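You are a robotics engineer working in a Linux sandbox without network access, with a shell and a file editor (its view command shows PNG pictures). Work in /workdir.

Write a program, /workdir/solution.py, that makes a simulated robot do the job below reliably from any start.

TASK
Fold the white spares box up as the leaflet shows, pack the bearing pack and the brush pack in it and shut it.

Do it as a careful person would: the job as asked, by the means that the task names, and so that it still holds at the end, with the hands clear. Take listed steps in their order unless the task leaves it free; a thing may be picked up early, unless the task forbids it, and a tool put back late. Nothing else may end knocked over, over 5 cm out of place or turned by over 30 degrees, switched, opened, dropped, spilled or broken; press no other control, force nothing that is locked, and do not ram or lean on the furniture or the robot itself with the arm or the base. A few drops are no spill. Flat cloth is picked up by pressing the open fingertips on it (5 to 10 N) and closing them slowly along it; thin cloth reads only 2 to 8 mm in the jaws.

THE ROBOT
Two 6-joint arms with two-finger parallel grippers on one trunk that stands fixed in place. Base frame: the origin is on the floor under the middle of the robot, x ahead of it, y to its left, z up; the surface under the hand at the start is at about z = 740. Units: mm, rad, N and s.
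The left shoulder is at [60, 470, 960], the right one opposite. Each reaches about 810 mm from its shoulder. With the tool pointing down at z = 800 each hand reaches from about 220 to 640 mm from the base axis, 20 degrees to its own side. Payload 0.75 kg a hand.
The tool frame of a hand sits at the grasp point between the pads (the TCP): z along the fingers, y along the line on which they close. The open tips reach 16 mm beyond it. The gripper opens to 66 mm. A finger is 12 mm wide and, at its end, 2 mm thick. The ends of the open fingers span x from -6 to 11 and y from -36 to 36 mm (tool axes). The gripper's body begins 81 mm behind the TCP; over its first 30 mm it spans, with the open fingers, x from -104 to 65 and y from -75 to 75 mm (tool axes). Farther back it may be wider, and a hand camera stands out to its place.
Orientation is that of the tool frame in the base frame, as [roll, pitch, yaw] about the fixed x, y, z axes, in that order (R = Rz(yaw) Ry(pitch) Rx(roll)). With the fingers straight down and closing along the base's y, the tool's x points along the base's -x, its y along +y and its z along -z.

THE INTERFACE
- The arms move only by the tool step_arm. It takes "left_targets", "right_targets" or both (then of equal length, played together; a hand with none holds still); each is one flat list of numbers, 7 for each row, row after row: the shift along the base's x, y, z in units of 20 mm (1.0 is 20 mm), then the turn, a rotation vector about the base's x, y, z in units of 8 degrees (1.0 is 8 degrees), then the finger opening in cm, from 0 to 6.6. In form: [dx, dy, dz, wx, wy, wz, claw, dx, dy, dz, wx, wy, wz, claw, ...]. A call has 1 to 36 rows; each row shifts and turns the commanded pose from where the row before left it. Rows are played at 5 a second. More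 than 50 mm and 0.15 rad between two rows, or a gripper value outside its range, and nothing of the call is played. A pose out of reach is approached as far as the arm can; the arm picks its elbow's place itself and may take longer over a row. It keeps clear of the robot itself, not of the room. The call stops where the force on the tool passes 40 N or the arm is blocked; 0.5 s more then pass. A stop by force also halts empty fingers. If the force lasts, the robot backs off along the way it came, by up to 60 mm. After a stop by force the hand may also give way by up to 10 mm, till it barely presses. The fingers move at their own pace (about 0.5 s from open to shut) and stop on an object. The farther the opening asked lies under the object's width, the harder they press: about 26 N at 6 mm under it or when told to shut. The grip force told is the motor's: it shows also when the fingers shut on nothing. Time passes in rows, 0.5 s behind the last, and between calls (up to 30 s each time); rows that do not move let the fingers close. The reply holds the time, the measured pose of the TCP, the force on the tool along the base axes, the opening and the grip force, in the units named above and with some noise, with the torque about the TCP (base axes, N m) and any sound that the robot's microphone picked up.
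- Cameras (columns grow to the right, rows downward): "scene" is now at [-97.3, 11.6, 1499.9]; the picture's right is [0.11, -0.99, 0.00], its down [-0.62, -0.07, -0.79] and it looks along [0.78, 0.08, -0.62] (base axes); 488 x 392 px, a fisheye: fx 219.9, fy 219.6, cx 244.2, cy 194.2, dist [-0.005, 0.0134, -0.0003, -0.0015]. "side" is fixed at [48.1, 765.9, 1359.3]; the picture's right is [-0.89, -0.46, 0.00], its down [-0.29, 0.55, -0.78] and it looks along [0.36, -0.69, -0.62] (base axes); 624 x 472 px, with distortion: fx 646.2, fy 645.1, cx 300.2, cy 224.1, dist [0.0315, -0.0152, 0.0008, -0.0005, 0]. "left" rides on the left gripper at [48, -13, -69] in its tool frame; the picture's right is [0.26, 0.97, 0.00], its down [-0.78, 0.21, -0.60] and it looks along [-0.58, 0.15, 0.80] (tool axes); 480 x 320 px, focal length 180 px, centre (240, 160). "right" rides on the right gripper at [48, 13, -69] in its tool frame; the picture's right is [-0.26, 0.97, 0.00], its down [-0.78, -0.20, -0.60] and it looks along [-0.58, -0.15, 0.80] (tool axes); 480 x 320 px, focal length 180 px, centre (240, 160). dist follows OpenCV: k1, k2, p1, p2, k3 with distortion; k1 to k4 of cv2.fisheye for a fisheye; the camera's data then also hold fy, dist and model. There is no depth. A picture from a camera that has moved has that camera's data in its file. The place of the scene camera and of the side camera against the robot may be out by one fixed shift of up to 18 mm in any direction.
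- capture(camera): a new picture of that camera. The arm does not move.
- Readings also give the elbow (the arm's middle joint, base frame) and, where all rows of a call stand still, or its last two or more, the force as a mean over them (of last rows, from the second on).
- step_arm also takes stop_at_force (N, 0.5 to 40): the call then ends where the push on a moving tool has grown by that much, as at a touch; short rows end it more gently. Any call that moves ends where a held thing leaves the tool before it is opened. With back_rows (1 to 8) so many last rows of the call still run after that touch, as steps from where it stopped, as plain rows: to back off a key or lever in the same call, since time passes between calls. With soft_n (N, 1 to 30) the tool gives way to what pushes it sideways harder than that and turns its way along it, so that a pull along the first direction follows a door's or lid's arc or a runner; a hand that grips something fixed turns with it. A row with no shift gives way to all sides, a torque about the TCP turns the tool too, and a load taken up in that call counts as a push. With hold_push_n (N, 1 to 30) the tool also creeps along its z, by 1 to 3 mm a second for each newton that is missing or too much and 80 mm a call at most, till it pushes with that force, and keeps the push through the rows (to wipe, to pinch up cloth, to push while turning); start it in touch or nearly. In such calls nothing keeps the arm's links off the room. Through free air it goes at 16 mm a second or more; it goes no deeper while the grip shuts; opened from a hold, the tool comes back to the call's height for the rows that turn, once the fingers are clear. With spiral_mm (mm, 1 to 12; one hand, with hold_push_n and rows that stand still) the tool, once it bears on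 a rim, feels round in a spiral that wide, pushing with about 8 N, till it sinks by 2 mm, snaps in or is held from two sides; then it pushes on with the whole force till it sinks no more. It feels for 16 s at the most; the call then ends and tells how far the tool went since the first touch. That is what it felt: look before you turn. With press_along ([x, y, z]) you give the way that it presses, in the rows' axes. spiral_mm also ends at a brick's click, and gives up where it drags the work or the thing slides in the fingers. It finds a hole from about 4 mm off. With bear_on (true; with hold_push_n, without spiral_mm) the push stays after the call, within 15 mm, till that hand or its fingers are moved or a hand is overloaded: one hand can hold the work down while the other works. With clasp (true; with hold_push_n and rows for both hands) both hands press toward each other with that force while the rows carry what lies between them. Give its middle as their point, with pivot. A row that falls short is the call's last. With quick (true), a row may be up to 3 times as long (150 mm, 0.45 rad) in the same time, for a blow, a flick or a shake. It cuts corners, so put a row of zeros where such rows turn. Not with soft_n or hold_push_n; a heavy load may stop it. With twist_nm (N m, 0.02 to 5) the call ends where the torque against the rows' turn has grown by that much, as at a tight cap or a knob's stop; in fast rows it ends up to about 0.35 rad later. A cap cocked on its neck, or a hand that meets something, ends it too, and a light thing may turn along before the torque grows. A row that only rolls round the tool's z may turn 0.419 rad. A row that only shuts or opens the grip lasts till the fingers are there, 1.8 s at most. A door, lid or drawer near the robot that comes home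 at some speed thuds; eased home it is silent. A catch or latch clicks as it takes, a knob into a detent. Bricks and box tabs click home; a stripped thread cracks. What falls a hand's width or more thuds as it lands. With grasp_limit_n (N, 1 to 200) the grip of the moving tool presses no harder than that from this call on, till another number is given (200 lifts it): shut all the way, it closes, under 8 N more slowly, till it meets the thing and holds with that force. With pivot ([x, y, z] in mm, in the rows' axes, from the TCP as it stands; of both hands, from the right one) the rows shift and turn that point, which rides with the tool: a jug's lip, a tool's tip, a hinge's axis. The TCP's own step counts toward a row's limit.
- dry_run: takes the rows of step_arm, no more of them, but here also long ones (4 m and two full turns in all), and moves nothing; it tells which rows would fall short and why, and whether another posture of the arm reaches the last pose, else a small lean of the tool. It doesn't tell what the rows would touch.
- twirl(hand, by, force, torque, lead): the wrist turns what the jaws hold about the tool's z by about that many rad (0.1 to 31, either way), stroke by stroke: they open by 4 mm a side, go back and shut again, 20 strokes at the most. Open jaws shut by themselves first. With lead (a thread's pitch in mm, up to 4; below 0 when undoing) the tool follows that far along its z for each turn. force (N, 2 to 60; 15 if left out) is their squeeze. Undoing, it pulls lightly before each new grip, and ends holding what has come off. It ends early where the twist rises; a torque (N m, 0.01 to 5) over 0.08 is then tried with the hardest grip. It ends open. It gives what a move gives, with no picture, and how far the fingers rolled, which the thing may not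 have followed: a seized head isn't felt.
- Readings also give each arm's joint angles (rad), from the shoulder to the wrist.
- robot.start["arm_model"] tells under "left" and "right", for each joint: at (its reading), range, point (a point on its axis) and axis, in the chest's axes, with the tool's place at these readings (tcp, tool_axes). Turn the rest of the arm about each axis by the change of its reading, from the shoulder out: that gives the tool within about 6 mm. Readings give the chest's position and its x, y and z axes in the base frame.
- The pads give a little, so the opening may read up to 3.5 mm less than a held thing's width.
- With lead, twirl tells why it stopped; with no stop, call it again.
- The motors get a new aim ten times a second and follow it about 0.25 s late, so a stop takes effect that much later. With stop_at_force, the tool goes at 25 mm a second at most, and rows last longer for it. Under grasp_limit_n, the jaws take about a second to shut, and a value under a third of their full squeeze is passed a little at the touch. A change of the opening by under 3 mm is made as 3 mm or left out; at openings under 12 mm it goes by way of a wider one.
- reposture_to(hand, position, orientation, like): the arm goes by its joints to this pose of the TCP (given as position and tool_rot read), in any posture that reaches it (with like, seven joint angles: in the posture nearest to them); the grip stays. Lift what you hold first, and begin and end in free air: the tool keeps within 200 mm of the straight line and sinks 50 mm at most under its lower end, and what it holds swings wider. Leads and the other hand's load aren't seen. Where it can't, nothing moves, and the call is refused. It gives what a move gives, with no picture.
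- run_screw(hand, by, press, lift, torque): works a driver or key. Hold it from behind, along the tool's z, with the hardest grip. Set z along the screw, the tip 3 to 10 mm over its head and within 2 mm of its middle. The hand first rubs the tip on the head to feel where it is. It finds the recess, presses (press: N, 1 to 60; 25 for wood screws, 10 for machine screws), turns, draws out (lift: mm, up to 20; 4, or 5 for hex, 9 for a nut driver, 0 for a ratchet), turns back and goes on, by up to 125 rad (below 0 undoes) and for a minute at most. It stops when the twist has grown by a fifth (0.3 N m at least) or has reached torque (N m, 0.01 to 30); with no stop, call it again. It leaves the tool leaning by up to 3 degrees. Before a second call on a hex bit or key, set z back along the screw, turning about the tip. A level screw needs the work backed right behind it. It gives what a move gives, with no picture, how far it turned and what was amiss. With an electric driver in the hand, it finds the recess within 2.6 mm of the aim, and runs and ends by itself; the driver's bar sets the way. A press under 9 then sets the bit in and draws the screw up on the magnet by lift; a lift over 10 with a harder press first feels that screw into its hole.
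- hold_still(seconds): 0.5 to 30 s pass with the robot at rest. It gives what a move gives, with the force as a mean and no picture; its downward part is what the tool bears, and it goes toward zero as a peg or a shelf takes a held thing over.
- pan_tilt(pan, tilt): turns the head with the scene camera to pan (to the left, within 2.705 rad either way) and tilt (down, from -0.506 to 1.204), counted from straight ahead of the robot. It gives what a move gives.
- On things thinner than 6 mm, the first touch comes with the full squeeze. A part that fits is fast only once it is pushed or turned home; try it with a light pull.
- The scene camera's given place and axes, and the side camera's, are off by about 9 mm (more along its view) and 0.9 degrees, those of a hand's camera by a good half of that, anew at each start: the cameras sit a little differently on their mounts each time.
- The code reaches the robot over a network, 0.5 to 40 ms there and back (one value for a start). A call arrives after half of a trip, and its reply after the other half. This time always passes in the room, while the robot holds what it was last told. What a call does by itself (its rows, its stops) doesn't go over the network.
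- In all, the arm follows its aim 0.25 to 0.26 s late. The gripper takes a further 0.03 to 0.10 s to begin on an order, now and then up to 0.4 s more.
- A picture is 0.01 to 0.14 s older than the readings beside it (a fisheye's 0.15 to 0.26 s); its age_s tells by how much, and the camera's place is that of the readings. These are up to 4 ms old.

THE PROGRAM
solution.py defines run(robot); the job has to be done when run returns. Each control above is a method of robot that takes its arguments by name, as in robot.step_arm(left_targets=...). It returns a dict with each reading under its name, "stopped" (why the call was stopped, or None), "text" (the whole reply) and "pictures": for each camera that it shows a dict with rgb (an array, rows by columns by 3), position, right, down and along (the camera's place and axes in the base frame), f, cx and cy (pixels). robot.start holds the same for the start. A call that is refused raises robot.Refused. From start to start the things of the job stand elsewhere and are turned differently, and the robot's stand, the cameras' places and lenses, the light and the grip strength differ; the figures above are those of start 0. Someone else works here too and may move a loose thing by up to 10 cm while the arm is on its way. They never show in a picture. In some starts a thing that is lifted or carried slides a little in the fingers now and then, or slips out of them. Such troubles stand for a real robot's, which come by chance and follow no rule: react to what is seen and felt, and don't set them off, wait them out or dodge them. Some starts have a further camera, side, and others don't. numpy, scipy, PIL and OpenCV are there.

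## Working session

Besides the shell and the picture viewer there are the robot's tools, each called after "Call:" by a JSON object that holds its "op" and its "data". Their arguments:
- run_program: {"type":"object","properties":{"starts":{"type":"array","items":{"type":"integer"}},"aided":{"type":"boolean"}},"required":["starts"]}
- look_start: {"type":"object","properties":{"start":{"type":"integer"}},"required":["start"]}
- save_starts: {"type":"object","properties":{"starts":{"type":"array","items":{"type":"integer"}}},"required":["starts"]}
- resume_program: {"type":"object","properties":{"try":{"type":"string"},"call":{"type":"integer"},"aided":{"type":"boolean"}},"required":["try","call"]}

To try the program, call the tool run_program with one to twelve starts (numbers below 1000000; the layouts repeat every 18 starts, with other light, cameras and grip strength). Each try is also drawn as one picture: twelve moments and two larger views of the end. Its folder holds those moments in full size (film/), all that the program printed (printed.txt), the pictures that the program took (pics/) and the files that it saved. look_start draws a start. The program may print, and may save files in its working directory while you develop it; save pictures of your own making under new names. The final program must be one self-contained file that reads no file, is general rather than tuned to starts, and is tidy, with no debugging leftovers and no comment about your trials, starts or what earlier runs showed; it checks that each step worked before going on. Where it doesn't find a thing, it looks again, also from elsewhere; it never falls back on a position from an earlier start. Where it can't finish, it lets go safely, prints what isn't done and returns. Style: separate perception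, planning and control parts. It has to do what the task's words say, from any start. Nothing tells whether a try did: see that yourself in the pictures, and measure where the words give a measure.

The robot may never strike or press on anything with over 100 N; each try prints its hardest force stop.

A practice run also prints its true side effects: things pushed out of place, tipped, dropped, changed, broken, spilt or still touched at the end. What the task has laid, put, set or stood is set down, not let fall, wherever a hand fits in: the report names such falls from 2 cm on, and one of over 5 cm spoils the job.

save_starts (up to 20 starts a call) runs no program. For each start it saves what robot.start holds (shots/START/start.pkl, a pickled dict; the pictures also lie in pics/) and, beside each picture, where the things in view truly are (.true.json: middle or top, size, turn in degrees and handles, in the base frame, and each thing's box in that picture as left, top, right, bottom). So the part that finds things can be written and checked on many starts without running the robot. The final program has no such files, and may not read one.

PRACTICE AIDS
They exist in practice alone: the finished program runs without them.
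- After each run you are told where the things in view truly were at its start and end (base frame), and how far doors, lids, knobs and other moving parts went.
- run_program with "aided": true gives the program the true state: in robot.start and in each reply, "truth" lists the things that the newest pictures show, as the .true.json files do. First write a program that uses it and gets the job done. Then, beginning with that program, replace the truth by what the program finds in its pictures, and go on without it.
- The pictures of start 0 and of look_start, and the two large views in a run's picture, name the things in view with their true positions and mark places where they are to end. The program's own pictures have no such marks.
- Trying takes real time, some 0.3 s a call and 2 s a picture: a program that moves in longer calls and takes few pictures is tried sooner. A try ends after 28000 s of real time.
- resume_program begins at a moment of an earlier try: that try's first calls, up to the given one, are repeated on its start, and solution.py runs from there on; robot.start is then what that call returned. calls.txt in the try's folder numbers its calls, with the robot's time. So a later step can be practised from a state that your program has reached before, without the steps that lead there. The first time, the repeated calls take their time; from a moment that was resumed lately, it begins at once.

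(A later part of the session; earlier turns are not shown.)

```bash
cd /workdir && cat src/c_control.py src/e_job.py
```

```text
# ------------------------------------------------------------------------------------------------
# Control: soft arms with joint friction, moved along paths of true tool poses
# ------------------------------------------------------------------------------------------------

FRICTION_BAND = np.array([2.5, 20.5, 9.0, 3.0, 5.0, 3.0]) / 1000      # how far a joint trails
JOINT_STIFFNESS = np.array([165.0, 200.0, 350.0, 57.0, 130.0, 10.0]) * 1000     # N mm per rad
ELBOW_LOAD, WRIST_LOAD, HAND_MOMENT = 8.7, 6.4, 490.0      # weight that the motors don't make up for
FRICTION_PUSH = 6.0      # what the joints' friction adds to the reading of a push
MAX_ROWS, ROW_SHIFT, ROW_TURN = 36, 48.0, 0.145


class Arm:
    """One arm: its readings, its calibration and the pose that it is believed to be told."""

    def __init__(self, side, reply):
        self.side = side
        self.calibration = np.zeros(len(CALIBRATION_SPREAD))
        self.read(reply)
        self.grip = min(self.width, 66.0)
        self.restart()

    def read(self, reply):
        side = self.side
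        rough = np.array(reply[side + "_joint angles"])[[0, 1, 3, 4, 5, 6]] * JOINT_SIGNS[side]
        rotation = Rotation.from_euler("xyz", reply[side + "_tool_rot"]).as_matrix()
        fine = joint_angles(side, make_pose(rotation, reply[side + "_position"]), rough)
        self.q = fine if fine is not None and np.abs(fine - rough).max() < 0.03 else rough
        self.width = reply[side + "_width"]
        self.squeeze = reply[side + "_finger_force"]
        self.force = np.array(reply[side + "_force"])

    @property
    def pose(self):
        return true_tool_pose(self.side, self.q, self.calibration)

    @property
    def target(self):
        return true_tool_pose(self.side, self.goal, self.calibration)

    @property
    def lag(self):
        return np.linalg.norm(tip_of(self.pose) - tip_of(self.target))

    def joints_for(self, pose, like=None):
        """The readings at which the tool truly has this pose; None where there are none."""
        shifted = make_pose(pose[:3, :3], pose[:3, 3] - self.calibration[12:15])
        q = joint_angles(self.side, shifted, like)
        if q is None:
            return None
        q = q - self.calibration[:6]
        return q if (q > JOINT_LOW).all() and (q < JOINT_HIGH).all() else None

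    def command_for(self, q, drive, push):
        """The pose to command so that the joints come to q and the fingertips push as asked."""
        pose, axes, points = arm_chain(self.side, q)
        torque = np.cross(axes, tip_of(pose) - points) @ push
        levers = ELBOW_LOAD * (points[2] - np.vstack([points[:2], [points[2]] * 4])) \
            + WRIST_LOAD * (points[3] - points) + HAND_MOMENT * pose[:3, 2]
        torque += np.cross(axes, levers) @ Z
        return tool_pose(self.side, q + FRICTION_BAND * drive + torque / JOINT_STIFFNESS)

    def drive_along(self, q, direction):
        """Which way each joint has to overcome its friction to shift the tool along direction."""
        pose, axes, points = arm_chain(self.side, q)
        jacobian = np.vstack([np.cross(axes, pose[:3, 3] - points).T, axes.T])
        return np.clip(np.linalg.lstsq(jacobian, np.r_[5 * unit(direction), 0, 0, 0], rcond=1e-5)[0] / 0.002, -1, 1)

    def rows_to(self, q, grip, push, drive):
        """Advances the goal by one step and gives the row that commands it."""
        self.goal, self.grip, self.push, self.drive = q, grip, push, drive
        aim = self.command_for(q, self.drive, push)
        step, self.aim = step_between(self.aim, aim), aim
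        return np.r_[step[:3] / 20, step[3:] / np.radians(8), grip / 10]

    def settle_aim(self, share):
        """Corrects the believed command by what the readings show in free air."""
        seen = self.command_for(self.q, self.drive, self.push)
        self.aim = nudged(self.aim, share * step_between(self.aim, seen))

    def trim_push(self):
        """Corrects the believed command by how much harder the hand presses than it is meant to."""
        way = unit(self.push)
        felt = way * (-self.force @ way - FRICTION_PUSH)
        self.aim = nudged(self.aim, step_between(*(self.command_for(self.goal, self.drive, push) for push in (self.push, felt))))

    def restart(self):
        """Takes up the readings as the goal, as after a call that was cut short."""
        self.goal, self.drive, self.push = self.q.copy(), np.zeros(6), np.zeros(3)
        self.aim = self.command_for(self.q, self.drive, self.push)


class Waypoint:
    """A true tool pose, with the opening and the push to have there; None keeps what was.

    speed is in mm a row. drag is the way that a pressing hand is to overcome its joints' friction.
    """

    def __init__(self, pose=None, grip=None, push=None, speed=30.0, by_joints=False, rows=1, drag=None, fixed=False):
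        self.pose, self.grip, self.push, self.drag, self.fixed = pose, grip, push, drag, fixed
        self.speed, self.by_joints, self.rows = speed, by_joints, rows

    def changed(self, **values):
        point = copy.copy(self)
        vars(point).update(values)
        return point

    def placed(self, frame):
        """The waypoint in the base frame, if it was given in this frame."""
        if self.fixed:
            return self
        return self.changed(pose=None if self.pose is None else frame @ self.pose,
                            push=None if self.push is None else frame[:3, :3] @ self.push)


class Hands:
    """Plays waypoints on both arms."""

    def __init__(self, robot):
        self.robot = robot
        self.arms = {side: Arm(side, robot.start) for side in SIDES}
        self.clicks = 0

    def __getitem__(self, side):
        return self.arms[side]

    def move(self, free=True, options=None, **paths):
        """Moves the named hands through their waypoints together; tells if all rows were played."""
        steps = {side: self.steps(self.arms[side], path) for side, path in paths.items()}
        count = max(len(track) for track in steps.values())
        rows = {side: [] for side in steps}
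        for index in range(count):
            new = {side: self.arms[side].rows_to(*track[min(index, len(track) - 1)])
                   for side, track in steps.items()}
            parts = max(int(max(np.linalg.norm(row[:3]) * 20 / ROW_SHIFT,
                                np.linalg.norm(row[3:6]) * np.radians(8) / ROW_TURN)) + 1
                        for row in new.values())
            for side, row in new.items():
                rows[side] += [np.r_[row[:6] / parts, row[6]]] * parts
        done = self.play(rows, options or {})
        for side in paths:
            if not done:
                self.arms[side].restart()
            elif free is True or (free and side in free):
                self.arms[side].settle_aim(0.6)
        return done

    def play(self, rows, options):
        for first in range(0, max(map(len, rows.values())), MAX_ROWS):
            reply = self.robot.step_arm(**options, **{
                side + "_targets": np.ravel(track[first:first + MAX_ROWS]).tolist()
                for side, track in rows.items()})
            self.take_in(reply)
            if reply["stopped"] or "out of reach" in reply["text"]:
                return False
        return True

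    def wait(self, seconds):
        self.take_in(self.robot.hold_still(seconds=seconds))

    def take_in(self, reply):
        for arm in self.arms.values():
            arm.read(reply)
        self.clicks += reply["text"].count("click")

    @staticmethod
    def steps(arm, path):
        """One (joints, opening, push) for each row along the waypoints."""
        q, grip, push, drive = arm.goal, arm.grip, arm.push, arm.drive
        steps = []
        for point in path if isinstance(path, list) else [path]:
            start = true_tool_pose(arm.side, q, arm.calibration)
            end = start if point.pose is None else point.pose
            step = step_between(start, end)
            first_grip, grip = grip, grip if point.grip is None else point.grip
            first_push, push = push, push if point.push is None else np.asarray(point.push, float)
            first, last = q, arm.joints_for(end, None if point.by_joints else q)
            if last is None:
                raise Failure(f"the {arm.side} hand can't reach {end[:3, 3].round()}")
            swing = np.abs(last - first).max() if point.by_joints else np.linalg.norm(step[3:])
            count = int(np.ceil(max(point.rows, np.linalg.norm(step[:3]) / point.speed, swing / 0.12)))
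            first_drive = drive
            for share in np.arange(1, count + 1) / count:
                before = q
                if point.by_joints:
                    q = first + share * (last - first)
                else:
                    q = arm.joints_for(nudged(start, share * step), q)
                if q is None:
                    raise Failure(f"the {arm.side} hand can't get to {end[:3, 3].round()}")
                if point.drag is None:
                    drive = np.clip(drive + (q - before) / 0.002, -1, 1)
                else:
                    drive = first_drive + share * (arm.drive_along(last, point.drag) - first_drive)
                steps.append((q, first_grip + share * (grip - first_grip), first_push + share * (push - first_push), drive))
        return steps

    def close_in(self, sides, tolerance=1.5, tries=3):
        """Repeats the last free goal until the readings agree with it."""
        for _ in range(tries):
            late = {}
            for side in sides:
                arm = self.arms[side]
                if arm.lag > tolerance:
                    arm.drive = np.clip(arm.drive + (arm.goal - arm.q) / 0.002, -1, 1)
                    late[side] = Waypoint()
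            if not late:
                return
            self.move(**late)


# ------------------------------------------------------------------------------------------------
# The job: looking, acting and checking, step by step
# ------------------------------------------------------------------------------------------------

HEAD_PAN, HEAD_TILT = 0.15, 0.85
# For each look at the flat blank: the distance, the tool's lean, swing and roll, and the spot on the blank.
CALIBRATION_LOOKS = ((350, 5, 0, 60, 30), (260, 12, 0, 50, 60), (220, 30, 20, -60, -60), (220, 30, -20, -10, 100),
                     (210, 5, 15, 40, -100), (210, 35, 0, 80, 0), (190, 10, -15, 10, -80))
PACK_PLACES = {"bearing pack": -16.0, "brush pack": 39.0}
NIP_TILTS = (-2.8, -1.8, -3.8, -2.8, -1.0, -4.6)
TRIES = 6


class Job:
    def __init__(self, robot):
        self.robot = robot
        self.hands = Hands(robot)
        self.planner = Planner(self.hands)
        self.box = None
        self.scene_pose = None

    # Moving

    def perform(self, moves, frame=None):
        """Plays a manoeuvre, given in this frame or else in the box's, and checks it move by move."""
        for move in moves:
            placed = {side: [point.placed(self.box.pose if frame is None else frame) for point in path]
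                      for side, path in move.paths.items()}
            options = {"grasp_limit_n": move.squeeze} if move.squeeze else None
            if not self.hands.move(move.free, options, **placed):
                raise Failure("a move was stopped")
            for side in placed:
                arm = self.hands[side]
                if move.exact:
                    arm.settle_aim(0.8)
                    self.hands.close_in([side])
                if move.lag and arm.lag > move.lag:
                    raise Failure(f"the {side} hand met something")
                if move.width and not move.width[0] <= arm.width <= move.width[1]:
                    raise Failure(f"the {side} hand doesn't hold what it should")
                if move.trim:
                    arm.trim_push()
                if move.confirm:
                    self.confirm(side)
            if move.wait:
                self.hands.wait(move.wait)

    def go_to_rest(self, *sides):
        for side in sorted(sides, key=lambda side: -tip_of(self.hands[side].target)[2]):
            if np.linalg.norm(step_between(self.hands[side].target, RESTS[side].pose)) > 3:
                self.perform(rest(side), np.eye(4))

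    def let_go(self):
        """Takes the pressure off, opens the jaws where they hold something and draws the hands back."""
        for side in sorted(SIDES, key=lambda side: np.linalg.norm(self.hands[side].push)):
            arm = self.hands[side]
            if tip_of(arm.pose)[2] < TABLE_Z + 230:
                grip = min(arm.width + 16, 66) if arm.width > 0.5 else 0
                self.hands.move(False, **{side: Waypoint(grip=grip, push=np.zeros(3), rows=3)})
                arm.restart()
                ways = [unit(Z - arm.pose[:3, 2]) * 100, -arm.pose[:3, 2] * 80, Z * 70]
                points = [shifted(Waypoint(arm.pose), way) for way in ways]
                reachable = [point for point in points if arm.joints_for(point.pose, arm.q) is not None]
                self.hands.move(True, **{side: reachable[:1] or Waypoint()})
            self.go_to_rest(side)

    def try_to(self, action):
        """Runs an action; where it fails, lets go and gives the reason."""
        try:
            action()
        except Failure as failure:
            self.let_go()
            return failure
        return None

    # Looking

    def view(self, camera):
        picture = self.robot.capture(camera=camera)["pictures"][camera]
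        if camera == "scene":
            view = View(picture, self.scene_pose)
        else:
            arm = self.hands[camera]
            view = View(picture, true_camera_pose(camera, arm.q, arm.calibration))
        if self.scene_pose is not None:
            view.balance_on(self.box)
            for side in SIDES:
                arm = self.hands[side]
                blocks = hand_blocks(side, arm.width)
                view.blank_out(apply(arm.pose, block_points(blocks[5:] if side == camera else blocks)))
        return view

    def find_blank(self):
        """Looks for the flat blank with the head, turning it further if need be."""
        start = Box(flat_pose(420, 100, 0, TABLE_Z))
        for pan in (HEAD_PAN, HEAD_PAN + 0.5, HEAD_PAN - 0.5):
            self.robot.pan_tilt(pan=pan, tilt=HEAD_TILT)
            self.box, match = find_box(self.view("scene"), start, np.radians(np.arange(-180, 180, 4)))
            if match > 0.45:
                return
        raise Failure("the flat box isn't to be seen")

    def sight_blank(self, side, look, first):
        """Shows the blank to a hand's camera; gives the sighting, or None if the blank doesn't fit."""
        distance, lean, swing, roll, spot = look
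        sign = 1 if side == "left" else -1
        foci = [apply(self.box.pose, (x, spot + 40 * sign + y, 0)) for x in (-90, -40, 10) for y in range(-160, 161, 40)]
        choices = [(side, pose) for focus in foci
                   for pose in self.planner.viewpoints(side, [distance], [lean], [roll * sign], focus, swing * sign)]
< truncated lines 322-347 >
...  self.hands[name].calibration = calibrations[name]
            self.go_to_rest(side)
        known = self.box
        self.find_blank()
        moved = np.linalg.norm(step_between(before, self.box.pose) * [1, 1, 1, 100, 100, 100]) > 12
        if moved or any(sum(seen[0] == side for seen in sightings) < 4 for side in SIDES) or misses.max() > 12:
            return False
        view = self.view("scene")
        view.pose = nudged(view.pose, np.r_[known.pose[:3, 3] - self.box.pose[:3, 3], 0, 0, 0])
        self.box = known
        Fit([view], known, 1e-3, {}, 6)
        self.scene_pose = view.pose
        view.balance_on(known)
        self.planner.table = Table(view, known)
        return True

    def get_bearings(self):
        self.hands.move(**{side: RESTS[side].changed(grip=66) for side in SIDES})
        if not any(self.calibrate_arms() for _ in range(3)):
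            raise Failure("the hands' cameras can't make out the flat box")

    def close_view(self, names, sides=SIDES, distances=(250, 320)):
        """A view of the box from one of these hands, with the named panels well in it, and that hand."""
        everything = self.box.rim_points()
        special = self.box.rim_points(names) if names else everything
        targets = np.vstack([everything[::3], special[np.linspace(0, len(special) - 1, 200).astype(int)]])
        choices = [(side, pose) for side in sides for pose in self.planner.viewpoints(
            side, distances, (0, 12, 24, 36), range(-180, 180, 20), targets.mean(0))]
        choice = self.planner.best_viewpoint(choices, self.box, targets)
        if choice is None:
            raise Failure("no hand gets a view of the box")
        side, pose = choice
        self.go_to_rest(other(side))
        self.perform([by(side, Waypoint(pose, 66, by_joints=True), free=True)], np.eye(4))
        return self.view(side), side

    def fit_box(self, views, unsure, place_spread):
        """Fits the box to the views; unsure gives a range for each fold that may lie anywhere in it.

        Gives the fit, and how clearly the least clear of those folds is seen.
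        """
        spreads = {name: 2.5 for name, angle in self.box.angles.items() if angle}
        spreads.update(dict.fromkeys(unsure, 4.0))
        box, lead = self.box, np.inf
        for _ in range(2):
            box, lead = Box(Fit(views, box, place_spread, spreads, 0.4 * len(views)).box.pose, box.angles), np.inf
            before = box
            for name, limits in unsure.items():
                angle, own_lead = best_fold(views, box, name, *limits)
                box, lead = box.folded({name: angle}), min(lead, own_lead)
            if all(abs(box.angles[name] - before.angles[name]) < 10 for name in unsure):
                break
        return Fit(views, box, 4, spreads, 0.4 * len(views)), lead

    def look(self, unsure=None):
        """Brings the box's place and folds up to date; searches the table if it isn't where it was."""
        unsure = unsure or {}
        for attempt in range(3):
            if attempt:
                self.go_to_rest(*SIDES)
                view = self.view("scene")
                self.box = find_box(view, self.box, yaw_of(self.box.pose) + np.radians(np.arange(-48, 49, 4)))[0]
                self.box = Box(self.fit_box([view], unsure, 8)[0].box.pose, self.box.angles)
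            view, side = self.close_view(list(unsure), distances=(250 + 40 * attempt, 320 + 40 * attempt))
            fit, lead = self.fit_box([view], unsure, 12)
            if fit.agreeing > fit.opposing and (lead < 20 or not fit.good):
                self.box = Box(fit.box.pose, self.box.angles)
                fit, lead = self.fit_box([view, self.close_view(list(unsure), [other(side)])[0]], unsure, 5)
            if fit.good:
                self.box = fit.box
                return
        raise Failure("the box can't be made out")

    def confirm(self, side):
        """Checks from a hovering hand that the box is still in its place, and corrects that place."""
        view, spreads = self.view(side), {name: 1.5 for name, angle in self.box.angles.items() if angle}
        camera = view.pose
        fit = Fit([view], self.box, 2.5, spreads, 0.7)
        if fit.opposing > 15 and fit.opposing > fit.agreeing:
            raise Failure("the box isn't where it was")
        if fit.good and self.hands[side].grip > 20:
            spot = np.r_[tip_of(self.hands[side].pose)[:2], TABLE_Z]
            self.box = Box(fit.seen_from(view, camera, spot), self.box.angles)

    def locate_pack(self, name):
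        """A pack's rough pose, from the head or else from the right hand flown over the table."""
        table = self.planner.table
        bounds = (table.near - 60, table.right - 20), (760, 450)
        self.go_to_rest(*SIDES)
        pose = find_pack(self.view("scene"), name, *bounds, 3.0)
        for y in (-300, -150, 0):
            if pose is None:
                self.perform([by("right", aim((360, y, 980), slanted(X, 12), X, grip=66, by_joints=True), free=True)],
                             np.eye(4))
                pose = find_pack(self.view("right"), name, *bounds, 2.0)
        if pose is None:
            raise Failure(f"the {name} isn't to be seen")
        return pose

    # Placing the box

    def shift_box(self, goal):
        """Drags or carries the box toward a pose."""
        motion = inverse(self.box.pose) @ goal
        if min(self.box.angles["left side"], self.box.angles["right side"]) > 70:
            spots = [(x, y) for x in (-81.5, 81.5) for y in (0, 35, -35)]
            manoeuvre = carry_box
        else:
            spots = [(0, 40), (0, -40), (-40, 60), (40, 60), (-40, -60), (40, -60)]
            manoeuvre = slide_blank
        for share in (1, 0.5):
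            part = nudged(np.eye(4), share * step_between(np.eye(4), motion))
            moves = self.planner.choose((manoeuvre(side, spot, flip, part) for spot in spots
                                         for side in SIDES for flip in (1, -1)), self.box.pose, 3)
            if moves:
                self.go_to_rest(other(next(iter(moves[0].paths))))
                if self.try_to(lambda: self.perform(moves)) is None:
                    self.box = Box(self.box.pose @ part, self.box.angles)
                return
        raise Failure("the box is out of reach")

    def work(self, variants, wish, needs=()):
        """Does one of the manoeuvres, after bringing the box to where that is possible."""
        for _ in range(TRIES):
            moves = self.planner.stands_well(self.box, needs) and self.planner.choose(variants, self.box.pose)
            if moves:
                self.go_to_rest(other(next(iter(moves[0].paths))))
                return self.perform(moves)
            flat = min(self.box.angles["left side"], self.box.angles["right side"]) <= 70
            yaw_deg = np.degrees(yaw_of(self.box.pose))
            goal = self.planner.station(variants, self.box, wish, needs, [yaw_deg]) if flat else None
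            if goal is None:
                goal = self.planner.station(variants, self.box, wish, needs, [0, 10, -10, 20, -20, 30, -30])
            if goal is None:
                raise Failure("there is no place on the table where the hands can do it")
            self.clear_packs()
            self.shift_box(goal)
            self.look()
        raise Failure("the box doesn't get to its place")

    def achieve(self, what, done, attempt, unsure):
        """Repeats an attempt till a look shows that it has worked."""
        trouble = "it didn't stay"
        for count in range(TRIES):
            if done():
                return
            trouble = self.try_to(lambda: attempt(count)) or trouble
            self.look(unsure)
        if not done():
            raise Failure(f"{what}: {trouble}")

    # The steps

    def lift(self, name, wish):
        flap = FLAPS[name]
        edge = flap.place(15 - flap.depth, 0)[:2]

        def attempt(count):
            self.work([lift_flap(flap, flip, NIP_TILTS[count]) for flip in self.flips(flap)], wish, [edge])
            self.box = self.box.folded({name: 23})

        self.achieve(f"the {name} doesn't lift", lambda: self.box.angles[name] > 12, attempt, {name: (0, 45)})

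    @staticmethod
    def flips(flap):
        return (-1, 1) if flap.inward[0] < 0 else (1, -1)

    def fold(self, name, wish, wanted_deg, slack_deg):
        flap, top = FLAPS[name], wanted_deg / CREASE_KEEPS

        def attempt(count):
            nonlocal top
            now = self.box.angles[name]
            if now > wanted_deg / 2:
                top = min(top + (wanted_deg - now) / CREASE_KEEPS, 168)
            self.work([fold_flap(flap, flip, now, top) for flip in self.flips(flap)], wish)
            ears = {ear: -7 for ear, panel in PANELS.items() if panel.parent == name}
            self.box = self.box.folded({name: wanted_deg, **ears})

        self.lift(name, wish)
        self.achieve(f"the {name} doesn't stay up", lambda: self.box.angles[name] > wanted_deg - slack_deg,
                     attempt, {name: (0, 111)})

    def fold_ear(self, name, wish, wanted_deg):
        def attempt(count):
            flips = (1, -1) if "front" in name else (-1, 1)
            top = wanted_deg / CREASE_KEEPS + 4 * count
            self.work([turn_ear(name, flip, self.box.angles[name], top) for flip in flips], wish)
            self.box = self.box.folded({name: wanted_deg})

        self.achieve(f"the {name} doesn't stay in", lambda: self.box.angles[name] > wanted_deg - 8,
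                     attempt, {name: (-15, 111)})

    def fold_front(self):
        def attempt(count):
            self.work([close_front(self.box.angles, 25 + 2 * count)], (400, 25))
            locked = self.hands.clicks > clicks
            self.box = self.box.folded(dict(zip(names, (90, 88, 92) if locked else (52, 34, 71))))

        names, clicks = ("front wall", "wall top", "inner wall"), self.hands.clicks
        self.achieve("the front wall doesn't lock", lambda: self.box.angles["front wall"] > 80,
                     attempt, {"front wall": (0, 96)})

    def fold_back_wall(self):
        def attempt(count):
            self.work([raise_back_wall(self.box.angles)], (385, -30))
            self.box = self.box.folded({"back wall": 41, "lid": 4})

        self.achieve("the back wall doesn't come up", lambda: self.box.angles["back wall"] > 30,
                     attempt, {"back wall": (0, 66), "lid": (-9, 45)})

    def fold_box(self):
        for side in SIDES:
            self.fold(f"{side} side", (400, 85), 86, 7)
        self.lift("inner wall", (400, -30))
        for side in SIDES:
            self.fold_ear(f"{side} front ear", (400, -30), 89)
        for side in SIDES:
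            self.fold_ear(f"{side} back ear", (400, 30), 92)
        self.fold_front()
        self.fold("lid flap", (392, -130), 69, 7)
        for side in SIDES:
            self.fold(f"{side} lid wing", (392, -130), 93, 4)
        self.fold_back_wall()

    def carry_pack(self, name, pose, goals, height):
        """Follows a pack with the right hand's camera till it lies under the hand, then moves it to a goal."""
        for _ in range(TRIES):
            hold, goal = self.planner.pack_hold(name, pose, goals, height)
            self.perform(hover_over(pose, hold), np.eye(4))
            seen = find_pack(self.view("right"), name, pose[:2, 3] - 170, pose[:2, 3] + 170, 1.0, pose[2, 3])
            if seen is None:
                raise Failure(f"the {name} isn't where it was")
            step, pose = step_between(pose, turned_like(seen, pose)), turned_like(seen, pose)
            if np.linalg.norm(step[:3]) < 14 and abs(step[5]) < 0.2:
                return self.perform(move_pack(name, pose, goal, hold, height), np.eye(4))
        raise Failure(f"the {name} doesn't lie still")

    def clear_packs(self):
        """Lays the packs aside where they would be in the way of the folding."""
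        table = self.planner.table
        if self.box.angles["back wall"] > 30:
            return
        aside = max(table.right + 80, -370)
        places = [flat_pose(x, aside, yaw, TABLE_Z)
                  for x in np.arange(max(table.near + 70, 320), 610, 35) for yaw in (0, -0.4, 0.4)]
        for _ in range(2 * TRIES):
            poses = {name: self.locate_pack(name) for name in PACK_SIZES}
            waiting = [name for name in poses if poses[name][1, 3] > aside + 45]
            if not waiting:
                return
            name = min(waiting, key=lambda name: poses[name][0, 3])
            pose, (second,) = poses.pop(name), poses.values()
            free = [place for place in places if np.linalg.norm(place[:2, 3] - second[:2, 3]) > 120]
            self.try_to(lambda: self.carry_pack(name, pose, free, LOW_CARRY))
        raise Failure("the packs can't be laid aside")

    def is_packed(self, name):
        """Looks into the box for a pack."""
        middle = self.box.pose[:2, 3]
        pose = find_pack(self.close_view(["floor"])[0], name, middle - 130, middle + 130, 1.5, TABLE_Z + BOARD)
        if pose is None:
            return False
        corners = apply(inverse(self.box.pose) @ pose, cuboid_corners(PACK_SIZES[name]))
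        return np.abs(corners[:, :2]).max() < 70

    def pack(self, name):
        def attempt(count):
            pose = self.locate_pack(name)
            goal = self.box.pose @ flat_pose(0, PACK_PLACES[name], 0, BOARD)
            self.carry_pack(name, pose, [goal], HIGH_CARRY)

        self.achieve(f"the {name} doesn't get into the box", lambda: self.is_packed(name), attempt, {})

    def lid_angle(self):
        return self.box.angles["back wall"] + self.box.angles["lid"]

    def shut(self):
        def attempt(count):
            if self.lid_angle() > 165:
                self.work([press_lid(side, flip) for side in SIDES for flip in (1, -1)], (385, -30))
            else:
                self.work([shut_lid(self.box.angles)], (385, -30))
            self.box = self.box.folded({"back wall": 89, "lid": 90, "lid flap": 90})

        self.achieve("the lid doesn't stay shut", lambda: self.lid_angle() > 177, attempt, {"lid": (30, 96)})

    def do_all(self, first=0):
        stages = [("finding the box", self.get_bearings), ("laying the packs aside", self.clear_packs),
                  ("folding the box", self.fold_box),
                  *((f"packing the {name}", lambda name=name: self.pack(name)) for name in PACK_SIZES),
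                  ("shutting the box", self.shut)][first:]
        for index, (_, stage) in enumerate(stages):
            try:
                stage()
            except (Failure, self.robot.Refused) as failure:
                print(f"Not done: {', '.join(name for name, _ in stages[index:])} ({failure}).")
                return self.let_go()
        self.go_to_rest(*SIDES)


def run(robot):
    Job(robot).do_all()
```

```bash
cd /workdir && cat src/b_perception.py
```

```text
# ------------------------------------------------------------------------------------------------
# Perception: cameras and colours
# ------------------------------------------------------------------------------------------------

CAMERA_MOUNTS = {
    "left": make_pose(Rotation.from_matrix(np.array(
        [[0.2559, 0.9667, 0.0], [-0.7759, 0.2055, -0.5965], [-0.5767, 0.1526, 0.8026]]).T).as_matrix(),
        (47.9, -12.6, -70.2)),
    "right": make_pose(Rotation.from_matrix(np.array(
        [[-0.2559, 0.9667, 0.0], [-0.7759, -0.2055, -0.5965], [-0.5767, -0.1526, 0.8026]]).T).as_matrix(),
        (47.8, 12.7, -68.8))}
# Joint offsets, the camera's shift and turn on its mount, and a shift of the whole arm.
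CALIBRATION_SPREAD = np.array([0.03] * 3 + [0.08] * 3 + [6.0] * 3 + [0.008] * 3 + [2.0] * 3)


def true_tool_pose(side, q, calibration):
    pose = tool_pose(side, q + calibration[:6])
    pose[:3, 3] += calibration[12:15]
    return pose


def true_camera_pose(side, q, calibration):
    return true_tool_pose(side, q, calibration) @ nudged(CAMERA_MOUNTS[side], calibration[6:12])


class View:
    """A white-balanced picture with its lens and its camera's pose."""

    def __init__(self, picture, pose=None):
        axes = np.array([picture["right"], picture["down"], picture["along"]], float).T
        self.pose = make_pose(Rotation.from_matrix(axes).as_matrix(), picture["position"]) if pose is None else pose
        self.focal = np.array([picture["f"], picture.get("fy", picture["f"])])
        self.centre = np.array([picture["cx"], picture["cy"]])
        self.fisheye = picture["dist"] if picture.get("model") == "fisheye" else None
        self.image = cv2.GaussianBlur(picture["rgb"].astype(np.float32), (0, 0), 0.7)
        brightness = self.image.sum(2)
        self.image /= np.maximum(np.median(self.image[brightness >= np.percentile(brightness, 96)], 0), 1)

    def balance_on(self, box):
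        """Takes the white from the brighter half of the board, where the picture shows it."""
        middles = [(corners + corners.mean(0)) / 2 for corners in box.corners()]
        colours = self.colours(self.project(np.vstack(middles)))
        colours = colours[is_board(colours)]
        if len(colours) >= 12:
            self.image /= np.median(colours[colours.sum(1) >= np.median(colours.sum(1))], 0)

    def blank_out(self, solids):
        """Marks as unknown what is dark within these convex solids, each given by points on it."""
        hidden = np.zeros(self.image.shape[:2], np.uint8)
        for pixels in self.project(solids):
            pixels = pixels[np.isfinite(pixels[:, 0])]
            if len(pixels) > 2:
                cv2.fillConvexPoly(hidden, cv2.convexHull(np.int32(np.clip(pixels, -9000, 9000))), 1)
        hidden &= (self.image.max(2) < 0.6) & ~is_table(self.image)
        hidden = cv2.morphologyEx(hidden, cv2.MORPH_OPEN, np.ones((3, 3), np.uint8))
        self.image[cv2.dilate(hidden, np.ones((5, 5), np.uint8)) > 0] = np.nan

    def project(self, points):
        local = apply(inverse(self.pose), points)
        plane, depth = local[..., :2], local[..., 2:]
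        if self.fisheye is None:
            return plane / np.where(depth > 5, depth, np.nan) * self.focal + self.centre
        radius = np.linalg.norm(plane, axis=-1, keepdims=True) + 1e-9
        angle = np.arctan2(radius, depth)
        bent = angle * np.polyval([*self.fisheye[::-1], 1], angle ** 2)
        return plane / radius * bent * self.focal + self.centre

    def colours(self, pixels):
        """The colours at these pixels; NaN outside the picture."""
        pixels = np.nan_to_num(pixels, nan=-9.0)
        return np.stack([map_coordinates(self.image[..., k], [pixels[..., 1], pixels[..., 0]],
                                         order=1, cval=np.nan) for k in range(3)], -1)

    def top_view(self, xs, ys):
        """The picture laid onto the table's plane; rows run along x and columns along y."""
        grid = np.stack([*np.meshgrid(xs, ys, indexing="ij"), np.full((len(xs), len(ys)), TABLE_Z)], -1)
        return np.nan_to_num(self.colours(self.project(grid)))

    def onto_table(self, points):
        """The places on the table that these points hide."""
        eye = self.pose[:3, 3]
        drop = np.maximum(eye[2] - points[:, 2:], 20)
        return eye[:2] + (points[:, :2] - eye[:2]) * (eye[2] - TABLE_Z) / drop


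def is_board(colours):
    red, blue = colours[..., 0], colours[..., 2]
    return (red < 1.22 * blue) & (blue < 1.25 * red) & (blue > 0.36)


def is_table(colours):
    red, green, blue = np.moveaxis(colours, -1, 0)
    return (red > 1.3 * blue) & (red > 1.08 * green) & (red > 0.2) & (blue > 0.35 * red)


def is_pack(name, colours):
    red, green, blue = np.moveaxis(colours, -1, 0)
    if name == "bearing pack":
        return (blue > 1.35 * red) & (blue > 1.15 * green) & (blue > 0.2)
    return (green > 1.75 * blue) & (green > 0.74 * red) & (red > green) & (green > 0.25)


# ------------------------------------------------------------------------------------------------
# Perception: the box's place and folds from its edges
# ------------------------------------------------------------------------------------------------

def find_box(view, box, yaws):
    """Searches the table for a box folded like this one; gives it and its match (1 at best)."""
    cell, half = 4.0, 100
    xs, ys = np.arange(-250, 1150, cell), np.arange(-850, 950, cell)
    top = view.top_view(xs, ys)
    contrast = is_board(top).astype(np.float32) - is_table(top)
    best = (-1.0, box)
    for yaw in yaws:
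        turned = Box(flat_pose(*box.pose[:2, 3], yaw, box.pose[2, 3]), box.angles)
        shapes = [view.onto_table(corners) for corners in turned.corners()]
        middle = (np.vstack(shapes).min(0) + np.vstack(shapes).max(0)) / 2
        inside = np.zeros((2 * half + 1,) * 2, np.uint8)
        for shape in shapes:
            cv2.fillConvexPoly(inside, np.int32(((shape - middle)[:, ::-1] / cell + half) * 16), 1, shift=4)
        inner = inside - cv2.erode(inside, np.ones((13, 13), np.uint8))
        rim = cv2.dilate(inside, np.ones((9, 9), np.uint8)) - inside
        score = cv2.matchTemplate(contrast, np.float32(inner / inner.sum() - rim / rim.sum()) / 2, cv2.TM_CCORR)
        row, column = np.unravel_index(score.argmax(), score.shape)
        if score[row, column] > best[0]:
            turned.pose[:2, 3] += np.array([xs[row + half], ys[column + half]]) - middle
            best = (float(score[row, column]), turned)
    return best[1], best[0]


def first_hits(poses, eye, points):
    """Where the rays from the eye through points first meet the board (1 at the point), in the box frame."""
    first = np.full(len(points), np.inf)
    for name, panel in PANELS.items():
        to_flat = inverse(poses[name])
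        origin = apply(to_flat, eye)
        rays = apply(to_flat, points) - origin
        for level in (0.0, BOARD):
            share = (level - origin[2]) / (rays[:, 2] + 1e-9)
            hit = (share > 0) & (panel.outside(origin + share[:, None] * rays) < 0)
            first = np.where(hit, np.minimum(first, share), first)
    return first


class Edges:
    """The places where a view should show a white face end, and where it does within reach pixels."""

    def __init__(self, view, box, reach):
        poses = panel_poses(box.angles)
        eye = apply(inverse(box.pose), view.pose[:3, 3])
        parts = []
        for name in PANELS:
            rim, pose = RIMS[name], poses[name]
            upper = apply(inverse(pose), eye)[2] > BOARD / 2
            parts.append((apply(pose, rim.points + Z * BOARD * upper), rim.normals @ pose[:3, :3].T,
                          np.tile(pose[:3, 2], (len(rim.cut), 1)), rim.cut, np.full(len(rim.cut), name)))
        points, outward, face, cut, owners = map(np.concatenate, zip(*parts))
        along = np.cross(face, outward)
        away = np.cross(along, points - eye)
        away *= (np.sign((away * outward).sum(1)) / np.linalg.norm(away, axis=1))[:, None]
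        distance = np.linalg.norm(points - eye, axis=1)
        pixel = distance / view.focal[0]
        hits = first_hits(poses, eye, np.vstack([points + k * pixel[:, None] * away for k in (0, -2, 2.5)]))
        at, inside, beyond = hits.reshape(3, -1)
        cut_width = cut * BOARD * ((eye - points) * outward).sum(1) / distance / pixel
        shown = (np.minimum(at, inside) > 1 - 12 / distance) & np.isfinite(inside)
        self.lined = (cut_width > 1.2) & np.isfinite(beyond)
        keep = shown & (self.lined | np.isinf(beyond))
        self.lined, self.owners, self.points, self.away = (v[keep] for v in (self.lined, owners, points, away))
        self.poses, self.eye = poses, eye
        pixels, ahead, aside = (view.project(apply(box.pose, self.points + step))
                                for step in (0, along[keep], self.away))
        normal = (ahead - pixels)[:, ::-1] * [-1, 1]
        self.spacing = RIM_SPACING * np.linalg.norm(normal, axis=1)
        normal /= np.linalg.norm(normal, axis=1)[:, None]
        gain = ((aside - pixels) * normal).sum(1)
        self.pixels, self.normal, self.gain = pixels, normal * np.sign(gain)[:, None], np.abs(gain)
        self.search(view, reach)

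    def search(self, view, reach):
        """Finds the strongest drop from white to table or cut edge along each normal."""
        offsets = np.arange(-reach - 4.5, reach + 4.6, 0.5)
        profile = view.colours(self.pixels[:, None] + offsets[:, None] * self.normal[:, None])
        white = np.nan_to_num(profile[..., 2] - 0.5 * profile[..., 0])
        board, table = is_board(profile), is_table(profile)
        fall = white[:, 7:-9] - white[:, 9:-7]
        fits = board[:, 3:-13] & (table[:, 14:-2] | table[:, 16:] | self.lined[:, None] & board[:, 16:])
        strength = (fall * fits)[:, 1:-1]
        peak = (strength * np.exp(-0.5 * (offsets[9:-9] / reach) ** 2)).argmax(1)
        before, top, after = (fall[np.arange(len(peak)), peak + k] for k in range(3))
        between = np.clip((before - after) / (before - 2 * top + after - 1e-6), -2, 2)
        self.shift = offsets[9:-9][peak] + 0.25 * between
        self.found = strength.max(1, initial=0) > 0.025
        middle = len(offsets) // 2
        self.clear = (board | table)[:, [middle - 6, middle + 8]].all(1)

    @property
    def agreeing(self):
        return self.found & (np.abs(self.shift) < 1.5)

    @property
    def opposing(self):
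        return self.clear & ~self.agreeing & ~self.lined

    def evidence(self):
        """The length of picture edges that the model explains, less that of its edges that are missing."""
        length = np.minimum(self.spacing, 8)
        cells = np.int32(self.pixels[self.found] // 4) @ [1, 4096]
        explained = np.bincount(np.unique(cells, return_inverse=True)[1],
                                (length * np.exp(-(self.shift / 2) ** 2))[self.found])
        return np.minimum(explained, 8).sum() - length[self.clear & ~self.found].sum()

    def slopes(self, names):
        """Pixels along the normals per unit of the box's x, y, yaw, these folds and the camera's pose."""
        columns = [self.away[:, 0], self.away[:, 1], np.cross(self.points, self.away)[:, 2]]
        for name in names:
            pose, panel = self.poses[name], PANELS[name]
            moved = np.isin(self.owners, [other for other in PANELS if name in lineage(other)])
            swing = np.cross(self.points - apply(pose, panel.hinge), self.away) @ (pose[:3, :3] @ panel.axis)
            columns.append(moved * np.radians(swing))
        camera = -np.c_[self.away, np.cross(self.points - self.eye, self.away)]
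        return np.c_[np.column_stack(columns), camera] * self.gain[:, None]


class Fit:
    """The box and the views' cameras, moved till the model's edges lie on those in the pictures.

    The spreads tell how far the box's place, each named fold and the cameras may be off.
    The views' poses are changed in place.
    """

    def __init__(self, views, box, place_spread, fold_spreads, camera_spread):
        self.box, self.names = box, list(fold_spreads)
        self.shared = 3 + len(self.names)
        self.spreads = np.r_[place_spread, place_spread, place_spread / 200, list(fold_spreads.values()),
                             np.tile(camera_spread * np.array([1, 1, 1, 0.004, 0.004, 0.004]), len(views))]
        self.change = np.zeros(len(self.spreads))
        widest = max(place_spread, camera_spread, *fold_spreads.values())
        for reach in (36, 26, 18, 12, 8, 5, 3, 3):
            if reach <= max(2.5 * widest, 5):
                self.improve(views, reach)
        self.edges = [Edges(view, self.box, 3) for view in views]
        self.agreeing = sum(edges.agreeing.sum() for edges in self.edges)
        self.opposing = sum(edges.opposing.sum() for edges in self.edges)

    @property
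    def good(self):
        return self.agreeing >= 30 and self.opposing < 0.4 * self.agreeing

    def improve(self, views, reach):
        slopes, shifts = [], []
        for index, view in enumerate(views):
            edges = Edges(view, self.box, reach)
            own = edges.slopes(self.names)[edges.found]
            rows = np.zeros((len(own), len(self.spreads)))
            rows[:, :self.shared] = own[:, :-6]
            rows[:, self.shared + 6 * index:][:, :6] = own[:, -6:]
            slopes.append(rows * self.spreads)
            shifts.append(edges.shift[edges.found])
        slopes, shifts = np.vstack(slopes), np.concatenate(shifts)
        step = np.zeros(len(self.spreads))
        for scale in np.geomspace(reach / 2, max(0.6, reach / 6), 5):
            weighted = slopes.T / (1 + ((shifts - slopes @ step) / scale) ** 2) / max(1, scale) ** 2
            self.information = weighted @ slopes + np.eye(len(step))
            step = np.linalg.solve(self.information, weighted @ shifts - self.change)
        self.change += step
        step = step * self.spreads
        for view, nudge in zip(views, step[self.shared:].reshape(-1, 6)):
            view.pose = self.box.pose @ nudged(inverse(self.box.pose) @ view.pose, nudge)
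        self.box = Box(self.box.pose @ flat_pose(*step[:3], 0), self.box.angles)
        for name, more in zip(self.names, step[3:]):
            self.box.angles[name] += more

    def doubt(self, name):
        """The standard error of a fitted fold, in degrees."""
        index = 3 + self.names.index(name)
        return np.sqrt(np.linalg.inv(self.information)[index, index]) * self.spreads[index]

    def seen_from(self, view, camera, spot):
        """The box's level pose if the view was taken from this camera pose, true near a spot on the table."""
        tilted = camera @ inverse(view.pose) @ self.box.pose
        local = apply(inverse(self.box.pose), spot)
        pose = flat_pose(0, 0, yaw_of(tilted), self.box.pose[2, 3])
        pose[:2, 3] = (apply(tilted, local) - apply(pose, local))[:2]
        return pose

    def camera_information(self):
        """What the last view alone tells about its camera's pose."""
        return (self.information[-6:, -6:] - 0.99 * np.eye(6)) / np.outer(self.spreads[-6:], self.spreads[-6:])


def best_fold(views, box, name, low, high):
    """The angle of one fold at which the box explains the views best, and its lead over other angles."""
    angles = np.arange(low, high + 1, 3.0)
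    scores = np.array([sum(Edges(view, box.folded({name: angle}), 3).evidence() for view in views) for angle in angles])
    scores -= np.minimum(np.abs(angles - box.angles[name]) / 4, 6)
    best = angles[scores.argmax()]
    return best, scores.max() - scores[np.abs(angles - best) > 10].max()


def calibrate(sightings, box, calibrations):
    """Fits both arms' calibrations and the box's pose to (side, joints, camera pose, information)."""
    count = len(CALIBRATION_SPREAD)
    wobble = np.diag(np.array([0.5] * 3 + [0.003] * 3) ** 2)
    weights = [np.linalg.cholesky(np.linalg.inv(0.5 * np.linalg.inv(information) + wobble)).T
               for *_, information in sightings]

    def unpack(values):
        arms = {side: values[4 + k * count:4 + (k + 1) * count] * CALIBRATION_SPREAD
                for k, side in enumerate(SIDES)}
        return flat_pose(values[0], values[1], values[2] / 200, values[3]), arms

    def misses(values):
        pose, arms = unpack(values)
        to_box = inverse(pose)
        seen = [weight @ step_between(camera, to_box @ true_camera_pose(side, q, arms[side]))
                for (side, q, camera, _), weight in zip(sightings, weights)]
        return np.concatenate([*seen, values[4:], (values[:2] - box[:2, 3]) / 15, [(values[3] - TABLE_Z) / 2]])

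    start = np.concatenate([[box[0, 3], box[1, 3], yaw_of(box) * 200, box[2, 3]],
                            *(calibrations[side] / CALIBRATION_SPREAD for side in SIDES)])
    fit = least_squares(misses, start, loss="soft_l1", f_scale=2.0, max_nfev=12, x_scale="jac")
    return *unpack(fit.x), np.linalg.norm(fit.fun[:6 * len(sightings)].reshape(-1, 6), axis=1)


# ------------------------------------------------------------------------------------------------
# Perception: the packs and the table
# ------------------------------------------------------------------------------------------------

def shape_moments(polygon):
    """The middle, the direction of the long axis and the area of a polygon's convex hull."""
    moments = cv2.moments(cv2.convexHull(np.float32(polygon)))
    area = max(moments["m00"], 1e-6)
    axis = np.arctan2(2 * moments["mu11"], moments["mu20"] - moments["mu02"]) / 2
    return np.array([moments["m10"], moments["m01"]]) / area, axis, area


def find_pack(view, name, low, high, cell, level=TABLE_Z):
    """The pose of a pack that lies at level between two corners of the table; None if it isn't seen."""
    xs, ys = np.arange(low[0], high[0], cell), np.arange(low[1], high[1], cell)
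    mask = np.uint8(is_pack(name, view.top_view(xs, ys)))
    mask = cv2.morphologyEx(mask, cv2.MORPH_CLOSE, np.ones((int(12 / cell) | 1,) * 2, np.uint8))
    mask = cv2.morphologyEx(mask, cv2.MORPH_OPEN, np.ones((int(6 / cell) | 1,) * 2, np.uint8))
    best = (0.45, None)
    for contour in cv2.findContours(mask, cv2.RETR_EXTERNAL, cv2.CHAIN_APPROX_SIMPLE)[0]:
        middle, axis, area = shape_moments(contour[:, 0, ::-1] * cell + [xs[0], ys[0]])
        place, yaw = middle, axis
        for _ in range(3):
            corners = apply(flat_pose(*place, yaw, level), cuboid_corners(PACK_SIZES[name]))
            drawn_middle, drawn_axis, drawn_area = shape_moments(view.onto_table(corners))
            place, yaw = place + 0.9 * (middle - drawn_middle), yaw + wrap(2 * (axis - drawn_axis)) / 2
        likeness = min(area / drawn_area, drawn_area / area)
        if likeness > best[0]:
            best = (likeness, flat_pose(*place, wrap(2 * yaw) / 2, level))
    return best[1]


class Table:
    """The free part of the table: x from its front edge to what stands at the back, y from its right edge."""

    def __init__(self, view, blank):
        cell = 4.0
        xs, ys = np.arange(180, 900, cell), np.arange(-700, 400, cell)
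        top = view.top_view(xs, ys)
        bare = is_table(top)
        front = bare[:, (ys > -400) & (ys < 300)].mean(1)
        self.near = xs[np.argmax(np.minimum(front[:-3], front[3:]) > 0.2)] + 12
        right = bare[(xs > self.near + 20) & (xs < self.near + 250)].mean(0)
        self.right = ys[np.argmax(np.minimum(right[:-5], right[5:]) > 0.4)]
        other = np.uint8(~bare & (top.min(2) > 0.5))
        for corners in blank.corners():
            outline = np.int32((corners[:, 1::-1] - [ys[0], xs[0]]) / cell)
            cv2.fillConvexPoly(other, outline, 0)
            cv2.polylines(other, [outline], True, 0, 7)
        other = cv2.morphologyEx(other, cv2.MORPH_OPEN, np.ones((5, 5), np.uint8))
        rows, columns = np.nonzero(other[:, ys > -300] & (xs > self.near + 250)[:, None])
        self.ys, self.far = ys[ys > -300], np.full((ys > -300).sum(), xs[-1])
        np.minimum.at(self.far, columns, xs[rows])

    def room_behind(self, points):
        """How far these points lie in front of what stands at the back of the table."""
        return (np.interp(points[:, 1], self.ys, self.far) - points[:, 0]).min()
```

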